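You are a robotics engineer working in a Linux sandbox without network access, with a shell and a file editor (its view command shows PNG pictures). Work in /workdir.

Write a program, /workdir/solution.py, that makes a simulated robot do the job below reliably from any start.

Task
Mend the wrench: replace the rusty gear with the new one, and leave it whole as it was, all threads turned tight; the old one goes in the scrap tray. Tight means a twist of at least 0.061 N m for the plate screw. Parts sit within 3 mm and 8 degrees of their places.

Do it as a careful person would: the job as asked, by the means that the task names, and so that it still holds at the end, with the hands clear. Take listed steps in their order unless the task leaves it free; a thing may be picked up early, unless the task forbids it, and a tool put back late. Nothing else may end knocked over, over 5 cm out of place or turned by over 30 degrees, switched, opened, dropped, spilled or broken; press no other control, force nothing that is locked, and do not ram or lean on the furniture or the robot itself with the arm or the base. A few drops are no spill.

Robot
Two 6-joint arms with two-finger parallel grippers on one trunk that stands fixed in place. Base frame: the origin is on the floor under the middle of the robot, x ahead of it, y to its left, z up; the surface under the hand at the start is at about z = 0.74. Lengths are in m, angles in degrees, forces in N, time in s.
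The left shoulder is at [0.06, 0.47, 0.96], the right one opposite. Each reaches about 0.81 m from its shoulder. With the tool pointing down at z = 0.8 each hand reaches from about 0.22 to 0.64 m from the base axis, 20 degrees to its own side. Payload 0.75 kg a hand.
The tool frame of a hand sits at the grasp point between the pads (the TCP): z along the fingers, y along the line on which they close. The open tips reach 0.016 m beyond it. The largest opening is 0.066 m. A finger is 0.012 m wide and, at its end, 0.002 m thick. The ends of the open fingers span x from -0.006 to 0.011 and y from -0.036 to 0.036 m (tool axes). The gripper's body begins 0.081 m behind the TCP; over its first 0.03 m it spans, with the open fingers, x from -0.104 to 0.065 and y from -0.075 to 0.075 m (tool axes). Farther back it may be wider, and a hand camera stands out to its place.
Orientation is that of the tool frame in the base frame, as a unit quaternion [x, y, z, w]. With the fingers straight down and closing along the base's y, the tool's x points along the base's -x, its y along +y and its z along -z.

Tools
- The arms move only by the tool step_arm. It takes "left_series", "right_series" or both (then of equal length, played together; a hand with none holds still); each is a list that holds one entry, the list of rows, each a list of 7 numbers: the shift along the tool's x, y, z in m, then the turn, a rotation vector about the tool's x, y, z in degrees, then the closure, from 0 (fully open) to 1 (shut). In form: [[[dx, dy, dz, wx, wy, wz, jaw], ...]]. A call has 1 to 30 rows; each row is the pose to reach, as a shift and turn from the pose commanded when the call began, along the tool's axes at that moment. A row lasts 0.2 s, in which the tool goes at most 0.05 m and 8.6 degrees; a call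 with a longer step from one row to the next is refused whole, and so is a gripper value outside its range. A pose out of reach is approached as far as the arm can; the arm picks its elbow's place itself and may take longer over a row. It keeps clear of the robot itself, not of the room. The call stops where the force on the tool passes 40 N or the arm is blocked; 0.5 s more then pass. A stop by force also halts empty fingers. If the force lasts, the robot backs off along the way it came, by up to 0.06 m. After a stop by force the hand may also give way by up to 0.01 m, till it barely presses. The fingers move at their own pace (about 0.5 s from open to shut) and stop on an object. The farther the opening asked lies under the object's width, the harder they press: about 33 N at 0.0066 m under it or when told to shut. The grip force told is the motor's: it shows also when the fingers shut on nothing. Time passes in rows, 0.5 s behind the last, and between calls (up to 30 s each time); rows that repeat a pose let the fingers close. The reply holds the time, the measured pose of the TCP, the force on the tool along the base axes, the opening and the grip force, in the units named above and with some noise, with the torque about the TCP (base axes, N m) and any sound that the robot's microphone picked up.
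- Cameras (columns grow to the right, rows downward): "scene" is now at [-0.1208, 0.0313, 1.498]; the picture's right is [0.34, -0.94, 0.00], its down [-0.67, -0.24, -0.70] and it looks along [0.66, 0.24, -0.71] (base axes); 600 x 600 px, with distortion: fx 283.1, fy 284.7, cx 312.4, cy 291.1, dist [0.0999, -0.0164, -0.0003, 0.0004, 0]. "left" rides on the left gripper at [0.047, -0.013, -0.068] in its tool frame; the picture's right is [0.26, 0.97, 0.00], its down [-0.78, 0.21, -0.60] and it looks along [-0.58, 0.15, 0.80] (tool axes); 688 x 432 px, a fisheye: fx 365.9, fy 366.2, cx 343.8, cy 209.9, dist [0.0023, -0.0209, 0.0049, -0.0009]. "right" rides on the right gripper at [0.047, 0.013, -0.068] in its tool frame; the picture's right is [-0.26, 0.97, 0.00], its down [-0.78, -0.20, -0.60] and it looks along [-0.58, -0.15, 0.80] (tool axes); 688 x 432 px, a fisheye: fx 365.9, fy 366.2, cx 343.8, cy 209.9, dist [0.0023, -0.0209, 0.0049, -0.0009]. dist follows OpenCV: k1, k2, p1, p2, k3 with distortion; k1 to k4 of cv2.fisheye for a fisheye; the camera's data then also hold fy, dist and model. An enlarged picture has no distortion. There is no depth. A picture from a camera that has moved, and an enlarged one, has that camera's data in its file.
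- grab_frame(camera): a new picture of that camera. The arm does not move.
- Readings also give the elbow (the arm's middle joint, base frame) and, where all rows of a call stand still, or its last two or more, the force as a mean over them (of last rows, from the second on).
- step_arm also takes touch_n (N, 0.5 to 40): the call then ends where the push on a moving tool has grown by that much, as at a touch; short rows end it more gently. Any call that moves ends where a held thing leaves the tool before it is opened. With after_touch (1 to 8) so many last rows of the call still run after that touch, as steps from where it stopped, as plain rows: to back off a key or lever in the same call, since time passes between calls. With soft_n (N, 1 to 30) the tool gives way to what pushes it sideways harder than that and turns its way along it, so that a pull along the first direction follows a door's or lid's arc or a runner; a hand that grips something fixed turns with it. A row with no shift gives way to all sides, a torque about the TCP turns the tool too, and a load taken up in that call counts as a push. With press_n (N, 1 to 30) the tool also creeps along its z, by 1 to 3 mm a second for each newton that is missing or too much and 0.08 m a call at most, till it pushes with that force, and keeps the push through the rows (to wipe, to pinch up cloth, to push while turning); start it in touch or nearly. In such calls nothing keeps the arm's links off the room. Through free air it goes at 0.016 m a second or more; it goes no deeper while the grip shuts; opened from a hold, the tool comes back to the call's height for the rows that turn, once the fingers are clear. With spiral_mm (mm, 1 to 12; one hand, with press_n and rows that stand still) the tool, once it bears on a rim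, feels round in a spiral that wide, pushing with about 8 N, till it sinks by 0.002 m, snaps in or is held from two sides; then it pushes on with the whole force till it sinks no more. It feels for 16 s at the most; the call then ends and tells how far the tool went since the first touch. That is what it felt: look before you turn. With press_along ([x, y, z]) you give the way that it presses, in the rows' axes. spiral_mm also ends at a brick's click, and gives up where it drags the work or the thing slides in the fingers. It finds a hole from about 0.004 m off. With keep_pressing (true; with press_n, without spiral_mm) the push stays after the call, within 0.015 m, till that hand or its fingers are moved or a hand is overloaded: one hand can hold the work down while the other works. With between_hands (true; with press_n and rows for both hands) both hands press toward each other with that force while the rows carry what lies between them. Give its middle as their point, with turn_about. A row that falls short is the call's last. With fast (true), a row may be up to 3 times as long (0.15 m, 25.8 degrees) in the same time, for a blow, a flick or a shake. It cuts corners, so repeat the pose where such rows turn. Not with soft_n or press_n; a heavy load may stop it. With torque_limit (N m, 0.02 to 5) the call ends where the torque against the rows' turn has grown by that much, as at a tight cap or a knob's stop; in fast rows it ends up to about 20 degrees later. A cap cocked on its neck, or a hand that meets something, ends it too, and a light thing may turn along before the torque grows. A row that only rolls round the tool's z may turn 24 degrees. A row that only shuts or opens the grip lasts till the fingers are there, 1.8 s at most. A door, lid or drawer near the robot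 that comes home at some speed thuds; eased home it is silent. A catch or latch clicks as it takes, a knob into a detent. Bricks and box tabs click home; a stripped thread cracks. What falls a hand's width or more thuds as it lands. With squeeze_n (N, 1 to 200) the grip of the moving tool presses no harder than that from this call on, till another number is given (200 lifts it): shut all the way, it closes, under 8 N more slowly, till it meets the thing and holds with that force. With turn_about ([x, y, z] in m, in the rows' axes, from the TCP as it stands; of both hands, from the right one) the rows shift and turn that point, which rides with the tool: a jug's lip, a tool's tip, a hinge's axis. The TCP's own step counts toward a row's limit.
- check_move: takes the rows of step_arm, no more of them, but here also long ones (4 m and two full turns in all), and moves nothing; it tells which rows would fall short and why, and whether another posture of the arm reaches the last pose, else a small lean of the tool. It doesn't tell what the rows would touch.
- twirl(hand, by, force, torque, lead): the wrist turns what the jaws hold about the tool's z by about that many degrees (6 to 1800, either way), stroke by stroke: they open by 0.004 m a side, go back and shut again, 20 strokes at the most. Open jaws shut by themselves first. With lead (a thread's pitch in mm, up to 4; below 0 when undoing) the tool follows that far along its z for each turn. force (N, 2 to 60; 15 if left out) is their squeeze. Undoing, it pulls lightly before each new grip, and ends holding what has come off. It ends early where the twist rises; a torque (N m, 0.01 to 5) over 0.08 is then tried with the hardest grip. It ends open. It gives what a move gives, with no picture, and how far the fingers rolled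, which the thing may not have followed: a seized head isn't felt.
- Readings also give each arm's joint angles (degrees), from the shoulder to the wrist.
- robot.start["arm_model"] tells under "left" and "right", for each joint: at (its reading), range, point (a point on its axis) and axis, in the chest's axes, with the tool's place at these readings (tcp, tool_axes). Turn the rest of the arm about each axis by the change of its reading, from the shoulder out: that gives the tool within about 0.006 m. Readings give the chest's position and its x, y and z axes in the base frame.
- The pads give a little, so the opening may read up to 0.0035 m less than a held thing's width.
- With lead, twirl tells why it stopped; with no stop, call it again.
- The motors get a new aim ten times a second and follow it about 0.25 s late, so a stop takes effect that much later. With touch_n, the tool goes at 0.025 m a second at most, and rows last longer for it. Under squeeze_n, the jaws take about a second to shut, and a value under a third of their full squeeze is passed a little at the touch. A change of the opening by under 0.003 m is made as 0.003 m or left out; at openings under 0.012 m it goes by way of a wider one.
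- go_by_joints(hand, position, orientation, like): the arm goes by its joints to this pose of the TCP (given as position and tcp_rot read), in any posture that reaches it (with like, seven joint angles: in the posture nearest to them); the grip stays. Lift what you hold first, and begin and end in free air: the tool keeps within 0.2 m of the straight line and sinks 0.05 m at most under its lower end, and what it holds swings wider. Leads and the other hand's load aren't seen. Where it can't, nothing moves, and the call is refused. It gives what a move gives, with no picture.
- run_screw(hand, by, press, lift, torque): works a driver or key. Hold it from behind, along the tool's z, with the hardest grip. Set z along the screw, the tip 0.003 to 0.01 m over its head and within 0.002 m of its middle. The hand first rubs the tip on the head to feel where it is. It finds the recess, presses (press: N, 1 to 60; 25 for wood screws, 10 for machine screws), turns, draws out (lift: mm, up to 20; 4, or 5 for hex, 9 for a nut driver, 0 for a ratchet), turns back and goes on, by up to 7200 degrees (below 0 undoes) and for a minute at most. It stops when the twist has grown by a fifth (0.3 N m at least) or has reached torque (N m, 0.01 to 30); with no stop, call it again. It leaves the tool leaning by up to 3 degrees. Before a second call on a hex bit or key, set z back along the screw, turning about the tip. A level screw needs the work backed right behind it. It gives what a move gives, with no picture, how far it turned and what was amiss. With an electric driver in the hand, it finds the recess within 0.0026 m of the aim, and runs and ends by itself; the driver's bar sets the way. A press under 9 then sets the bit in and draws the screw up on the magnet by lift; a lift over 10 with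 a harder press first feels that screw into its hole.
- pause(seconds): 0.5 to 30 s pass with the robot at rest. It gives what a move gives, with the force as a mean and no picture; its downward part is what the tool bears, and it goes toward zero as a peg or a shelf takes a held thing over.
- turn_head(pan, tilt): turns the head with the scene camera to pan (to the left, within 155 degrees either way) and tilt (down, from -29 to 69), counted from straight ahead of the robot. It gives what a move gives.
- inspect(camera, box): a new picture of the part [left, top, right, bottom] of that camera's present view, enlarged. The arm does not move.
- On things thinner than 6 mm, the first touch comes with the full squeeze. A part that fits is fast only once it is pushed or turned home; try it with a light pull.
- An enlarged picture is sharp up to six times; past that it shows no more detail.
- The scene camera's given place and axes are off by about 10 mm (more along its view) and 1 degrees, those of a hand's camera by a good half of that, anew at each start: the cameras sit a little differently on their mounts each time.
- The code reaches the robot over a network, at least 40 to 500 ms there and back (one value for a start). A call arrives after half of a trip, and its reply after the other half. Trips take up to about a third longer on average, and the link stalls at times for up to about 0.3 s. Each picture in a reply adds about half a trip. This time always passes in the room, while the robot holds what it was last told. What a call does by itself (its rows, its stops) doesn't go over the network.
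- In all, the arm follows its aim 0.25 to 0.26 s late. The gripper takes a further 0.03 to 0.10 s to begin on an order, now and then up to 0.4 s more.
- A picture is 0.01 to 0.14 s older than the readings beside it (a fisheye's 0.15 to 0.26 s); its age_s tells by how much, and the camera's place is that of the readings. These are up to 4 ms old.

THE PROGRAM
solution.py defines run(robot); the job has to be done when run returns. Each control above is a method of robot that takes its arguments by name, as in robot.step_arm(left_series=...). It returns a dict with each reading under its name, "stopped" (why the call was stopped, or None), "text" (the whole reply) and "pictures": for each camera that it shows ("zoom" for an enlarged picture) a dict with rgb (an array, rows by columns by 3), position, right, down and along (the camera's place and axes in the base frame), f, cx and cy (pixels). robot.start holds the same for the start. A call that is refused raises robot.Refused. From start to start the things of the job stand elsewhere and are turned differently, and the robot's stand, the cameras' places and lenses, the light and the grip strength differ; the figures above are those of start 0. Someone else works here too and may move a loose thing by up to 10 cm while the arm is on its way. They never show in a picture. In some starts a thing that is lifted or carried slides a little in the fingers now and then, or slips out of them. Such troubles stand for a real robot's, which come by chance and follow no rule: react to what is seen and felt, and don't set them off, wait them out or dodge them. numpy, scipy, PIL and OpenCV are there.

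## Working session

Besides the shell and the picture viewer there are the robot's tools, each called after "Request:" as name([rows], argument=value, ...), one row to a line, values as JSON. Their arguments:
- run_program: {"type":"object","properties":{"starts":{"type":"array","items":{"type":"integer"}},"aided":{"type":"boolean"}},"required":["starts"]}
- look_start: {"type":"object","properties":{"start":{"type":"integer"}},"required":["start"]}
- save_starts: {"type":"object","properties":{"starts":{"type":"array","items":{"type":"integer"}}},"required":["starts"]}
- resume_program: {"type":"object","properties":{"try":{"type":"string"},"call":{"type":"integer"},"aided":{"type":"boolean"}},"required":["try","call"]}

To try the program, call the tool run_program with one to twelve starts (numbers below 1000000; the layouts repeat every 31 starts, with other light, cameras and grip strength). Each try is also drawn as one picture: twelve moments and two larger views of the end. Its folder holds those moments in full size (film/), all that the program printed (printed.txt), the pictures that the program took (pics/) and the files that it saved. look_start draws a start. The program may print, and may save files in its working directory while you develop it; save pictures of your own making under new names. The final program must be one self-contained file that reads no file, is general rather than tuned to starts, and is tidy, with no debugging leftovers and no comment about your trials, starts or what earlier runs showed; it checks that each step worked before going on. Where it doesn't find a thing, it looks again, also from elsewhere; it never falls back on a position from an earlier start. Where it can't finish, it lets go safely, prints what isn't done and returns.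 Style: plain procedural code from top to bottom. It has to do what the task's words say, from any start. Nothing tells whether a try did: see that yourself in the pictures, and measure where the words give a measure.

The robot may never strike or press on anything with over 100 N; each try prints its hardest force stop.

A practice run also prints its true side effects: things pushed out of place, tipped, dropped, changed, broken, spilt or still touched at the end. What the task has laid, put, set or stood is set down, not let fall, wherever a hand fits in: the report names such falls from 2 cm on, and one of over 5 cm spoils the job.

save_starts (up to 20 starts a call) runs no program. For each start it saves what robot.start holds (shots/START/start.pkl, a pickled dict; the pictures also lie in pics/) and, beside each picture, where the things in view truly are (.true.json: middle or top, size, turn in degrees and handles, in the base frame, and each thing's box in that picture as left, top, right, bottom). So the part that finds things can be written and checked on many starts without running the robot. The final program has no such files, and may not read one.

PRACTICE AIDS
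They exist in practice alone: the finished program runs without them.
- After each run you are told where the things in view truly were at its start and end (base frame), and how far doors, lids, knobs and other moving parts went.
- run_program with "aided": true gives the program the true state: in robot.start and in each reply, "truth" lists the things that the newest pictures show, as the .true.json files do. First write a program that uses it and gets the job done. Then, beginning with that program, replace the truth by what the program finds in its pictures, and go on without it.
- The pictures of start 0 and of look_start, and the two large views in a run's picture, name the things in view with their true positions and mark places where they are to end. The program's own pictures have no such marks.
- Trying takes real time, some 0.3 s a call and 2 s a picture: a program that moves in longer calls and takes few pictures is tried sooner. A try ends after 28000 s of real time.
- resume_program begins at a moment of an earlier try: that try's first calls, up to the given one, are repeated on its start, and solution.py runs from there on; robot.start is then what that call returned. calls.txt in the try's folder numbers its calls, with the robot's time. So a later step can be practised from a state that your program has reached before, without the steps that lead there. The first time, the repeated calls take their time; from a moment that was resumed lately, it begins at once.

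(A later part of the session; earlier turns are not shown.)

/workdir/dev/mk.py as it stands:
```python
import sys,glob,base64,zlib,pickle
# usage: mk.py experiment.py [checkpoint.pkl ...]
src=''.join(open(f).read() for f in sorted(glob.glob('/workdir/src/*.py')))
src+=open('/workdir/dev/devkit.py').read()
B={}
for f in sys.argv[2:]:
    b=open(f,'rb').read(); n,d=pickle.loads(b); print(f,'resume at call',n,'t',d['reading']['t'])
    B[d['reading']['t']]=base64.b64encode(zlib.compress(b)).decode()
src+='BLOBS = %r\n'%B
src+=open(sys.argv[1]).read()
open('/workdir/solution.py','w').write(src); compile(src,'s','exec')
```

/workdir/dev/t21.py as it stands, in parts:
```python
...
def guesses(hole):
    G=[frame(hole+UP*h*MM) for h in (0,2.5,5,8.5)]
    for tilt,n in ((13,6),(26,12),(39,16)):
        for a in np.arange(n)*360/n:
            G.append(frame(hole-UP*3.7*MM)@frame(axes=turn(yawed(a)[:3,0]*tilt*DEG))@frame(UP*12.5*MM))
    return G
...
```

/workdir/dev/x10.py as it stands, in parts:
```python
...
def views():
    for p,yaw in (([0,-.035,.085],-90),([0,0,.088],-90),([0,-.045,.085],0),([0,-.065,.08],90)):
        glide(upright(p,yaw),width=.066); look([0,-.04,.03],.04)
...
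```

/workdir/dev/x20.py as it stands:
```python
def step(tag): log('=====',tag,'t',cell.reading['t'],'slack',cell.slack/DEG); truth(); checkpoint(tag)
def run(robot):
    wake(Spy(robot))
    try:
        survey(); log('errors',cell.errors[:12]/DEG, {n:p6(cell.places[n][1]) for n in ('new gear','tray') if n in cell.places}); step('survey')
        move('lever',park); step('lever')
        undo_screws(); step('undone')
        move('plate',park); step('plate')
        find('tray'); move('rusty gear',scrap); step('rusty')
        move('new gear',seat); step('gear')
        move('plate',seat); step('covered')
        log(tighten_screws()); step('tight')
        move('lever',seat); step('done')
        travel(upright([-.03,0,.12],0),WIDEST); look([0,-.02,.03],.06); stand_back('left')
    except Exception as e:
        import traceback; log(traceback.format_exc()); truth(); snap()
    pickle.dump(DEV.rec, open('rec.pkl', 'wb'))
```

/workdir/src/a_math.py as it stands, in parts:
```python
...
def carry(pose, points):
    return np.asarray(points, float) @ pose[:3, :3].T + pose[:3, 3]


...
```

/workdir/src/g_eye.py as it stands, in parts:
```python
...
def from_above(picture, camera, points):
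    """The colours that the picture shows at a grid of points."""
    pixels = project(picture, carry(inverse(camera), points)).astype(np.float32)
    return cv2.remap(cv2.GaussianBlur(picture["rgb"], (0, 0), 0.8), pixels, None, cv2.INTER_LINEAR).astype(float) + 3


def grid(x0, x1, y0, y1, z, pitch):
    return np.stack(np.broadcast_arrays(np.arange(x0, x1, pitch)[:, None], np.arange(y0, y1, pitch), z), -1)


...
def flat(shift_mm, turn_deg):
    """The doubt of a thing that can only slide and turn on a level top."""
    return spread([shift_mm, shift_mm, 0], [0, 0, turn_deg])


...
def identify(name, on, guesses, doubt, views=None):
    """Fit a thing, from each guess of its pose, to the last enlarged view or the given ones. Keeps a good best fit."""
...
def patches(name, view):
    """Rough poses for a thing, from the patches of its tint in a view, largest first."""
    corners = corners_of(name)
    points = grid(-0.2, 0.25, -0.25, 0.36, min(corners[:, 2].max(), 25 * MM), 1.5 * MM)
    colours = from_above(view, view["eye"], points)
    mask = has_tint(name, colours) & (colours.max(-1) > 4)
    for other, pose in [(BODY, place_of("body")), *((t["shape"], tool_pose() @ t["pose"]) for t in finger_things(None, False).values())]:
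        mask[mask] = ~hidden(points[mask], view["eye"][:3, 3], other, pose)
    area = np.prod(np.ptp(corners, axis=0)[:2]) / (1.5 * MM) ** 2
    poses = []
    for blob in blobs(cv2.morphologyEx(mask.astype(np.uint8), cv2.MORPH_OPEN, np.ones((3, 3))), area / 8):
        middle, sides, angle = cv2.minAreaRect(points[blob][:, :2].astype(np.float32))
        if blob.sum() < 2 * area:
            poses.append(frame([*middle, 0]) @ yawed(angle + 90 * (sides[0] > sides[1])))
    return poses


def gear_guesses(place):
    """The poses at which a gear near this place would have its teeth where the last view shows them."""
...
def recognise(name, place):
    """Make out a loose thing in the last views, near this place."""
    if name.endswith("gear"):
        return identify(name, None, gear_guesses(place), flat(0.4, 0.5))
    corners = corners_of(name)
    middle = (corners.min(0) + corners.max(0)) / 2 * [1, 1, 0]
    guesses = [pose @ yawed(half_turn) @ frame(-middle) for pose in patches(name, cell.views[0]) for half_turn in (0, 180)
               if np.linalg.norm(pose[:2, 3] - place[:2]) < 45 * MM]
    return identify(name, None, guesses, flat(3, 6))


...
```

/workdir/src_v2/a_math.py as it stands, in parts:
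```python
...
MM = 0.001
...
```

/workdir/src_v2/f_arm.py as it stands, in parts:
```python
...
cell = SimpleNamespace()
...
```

```bash
cd /workdir; python3 - <<'E'
s=open('src/g_eye.py').read()
s=s.replace("points = grid(-0.2, 0.25, -0.25, 0.36, min","points = grid(-0.13, 0.19, -0.25, 0.3, min")
s=s.replace('''        return identify(name, None, gear_guesses(place), flat(0.4, 0.5))
''','''        guesses = gear_guesses(place)
        top = from_above(cell.views[-1], cell.views[-1]["eye"], carry(guesses[0], grid(-5, 5, -5, 5, 55, 1) * MM))
        rusty = np.median(top[..., 0] / top[..., 2]) > 1.5
        return rusty == (name == "rusty gear") and identify(name, None, guesses, flat(0.4, 0.5))
''')
open('src/g_eye.py','w').write(s)
E
python3 dev/mk.py dev/x20.py
```

```text
(no output)
```

Request:
run_program(starts=[0,3,6], aided=true)

```text
start 0: the program ran to its end; ended at 614 s after 378 calls; force stops 0; side effects: none; picture: runs/023_start0/film.png
truly, at the start (base frame, m): gear middle [0.333, 0.223, 0.779], turned 147.0 degrees; ratchet cover plate middle [0.415, 0.07, 0.786], turned -90.0 degrees; plate screw middle [0.403, 0.038, 0.78], turned -90.0 degrees; plate screw middle [0.427, 0.038, 0.78], turned -90.0 degrees; red reversing lever middle [0.415, 0.05, 0.791], turned -90.0 degrees; rusty gear middle [0.415, 0.088, 0.785], turned -90.0 degrees; scrap tray top [0.49, 0.303, 0.756], turned -90.0 degrees; wrench body middle [0.415, -0.031, 0.766], turned -90.0 degrees; yellow t-handle hex key middle [0.47, -0.277, 0.811], turned -90.0 degrees; blue work board middle [0.45, 0.018, 0.767], turned -90.0 degrees; scrap tray middle [0.49, 0.303, 0.766], turned -90.0 degrees
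truly, at the end (base frame, m): ratchet pawl middle [0.414, 0.06, 0.776], turned -90.0 degrees; gear middle [0.415, 0.088, 0.785], turned -90.0 degrees; ratchet cover plate middle [0.31, 0.027, 0.758], turned -180.0 degrees; plate screw middle [0.277, 0.015, 0.752], turned 124.0 degrees; red reversing lever middle [0.406, 0.187, 0.758], turned -180.0 degrees; rusty gear middle [0.49, 0.302, 0.783], turned 0.0 degrees; scrap tray top [0.49, 0.303, 0.756], turned -90.0 degrees; scrap tray middle [0.49, 0.303, 0.766], turned -90.0 degrees; blue work board middle [0.45, 0.018, 0.767], turned -90.0 degrees; wrench body middle [0.414, -0.03, 0.766], turned -90.0 degrees; yellow t-handle hex key middle [0.47, -0.277, 0.811], turned -90.0 degrees; wrench leaflet middle [0.773, 0.076, 0.873], turned -82.0 degrees

start 3: the program ran to its end; ended at 716 s after 404 calls; force stops 0; side effects: none; picture: runs/023_start3/film.png
truly, at the start (base frame, m): gear middle [0.324, 0.042, 0.779], turned 132.0 degrees; ratchet cover plate middle [0.415, 0.07, 0.786], turned -90.0 degrees; plate screw middle [0.403, 0.038, 0.78], turned -90.0 degrees; plate screw middle [0.427, 0.038, 0.78], turned -90.0 degrees; red reversing lever middle [0.415, 0.05, 0.791], turned -90.0 degrees; rusty gear middle [0.415, 0.088, 0.785], turned -90.0 degrees; scrap tray top [0.49, 0.303, 0.756], turned -90.0 degrees; wrench body middle [0.415, -0.031, 0.766], turned -90.0 degrees; blue work board middle [0.45, 0.018, 0.767], turned -90.0 degrees; yellow t-handle hex key middle [0.47, -0.277, 0.811], turned -90.0 degrees; scrap tray middle [0.49, 0.303, 0.766], turned -90.0 degrees; wrench leaflet middle [0.747, -0.021, 0.873], turned -84.0 degrees
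truly, at the end (base frame, m): ratchet pawl middle [0.414, 0.059, 0.776], turned -90.0 degrees; gear middle [0.415, 0.088, 0.785], turned -90.0 degrees; ratchet cover plate middle [0.337, 0.216, 0.766], turned -90.0 degrees; plate screw middle [0.325, 0.184, 0.76], turned -132.0 degrees; plate screw middle [0.348, 0.184, 0.76], turned -68.0 degrees; red reversing lever middle [0.406, 0.188, 0.758], turned -179.0 degrees; rusty gear middle [0.491, 0.302, 0.783], turned 0.0 degrees; scrap tray top [0.49, 0.303, 0.756], turned -90.0 degrees; scrap tray middle [0.49, 0.303, 0.766], turned -90.0 degrees; blue work board middle [0.45, 0.018, 0.767], turned -90.0 degrees; wrench body middle [0.414, -0.03, 0.766], turned -90.0 degrees; yellow t-handle hex key middle [0.47, -0.277, 0.811], turned -90.0 degrees; wrench leaflet middle [0.747, -0.021, 0.873], turned -84.0 degrees

start 6: the program ran to its end; ended at 568 s after 324 calls; force stops 1, the hardest at 40 N; side effects: none; picture: runs/023_start6/film.png
truly, at the start (base frame, m): gear middle [0.543, 0.065, 0.779], turned -179.0 degrees; ratchet cover plate middle [0.465, 0.07, 0.786], turned -90.0 degrees; plate screw middle [0.453, 0.038, 0.78], turned -90.0 degrees; plate screw middle [0.477, 0.038, 0.78], turned -90.0 degrees; red reversing lever middle [0.465, 0.05, 0.791], turned -90.0 degrees; rusty gear middle [0.465, 0.088, 0.785], turned -90.0 degrees; scrap tray top [0.54, 0.303, 0.756], turned -90.0 degrees; wrench body middle [0.465, -0.031, 0.766], turned -90.0 degrees; scrap tray middle [0.54, 0.303, 0.766], turned -90.0 degrees; blue work board middle [0.5, 0.018, 0.767], turned -90.0 degrees; yellow t-handle hex key middle [0.52, -0.277, 0.811], turned -90.0 degrees
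truly, at the end (base frame, m): ratchet pawl middle [0.465, 0.058, 0.776], turned -90.0 degrees; gear middle [0.544, 0.063, 0.779], turned -179.0 degrees; ratchet cover plate middle [0.466, 0.069, 0.786], turned -88.0 degrees; plate screw middle [0.454, 0.037, 0.785], turned -46.0 degrees; plate screw middle [0.478, 0.037, 0.785], turned 160.0 degrees; red reversing lever middle [0.457, 0.186, 0.758], turned 180.0 degrees; rusty gear middle [0.465, 0.087, 0.785], turned -89.0 degrees; scrap tray top [0.541, 0.302, 0.756], turned -90.0 degrees; blue work board middle [0.501, 0.016, 0.767], turned -90.0 degrees; wrench body middle [0.466, -0.032, 0.766], turned -90.0 degrees; scrap tray middle [0.541, 0.302, 0.766], turned -90.0 degrees; yellow t-handle hex key middle [0.521, -0.279, 0.811], turned -90.0 degrees; wrench leaflet middle [0.775, -0.034, 0.873], turned -91.0 degrees
```

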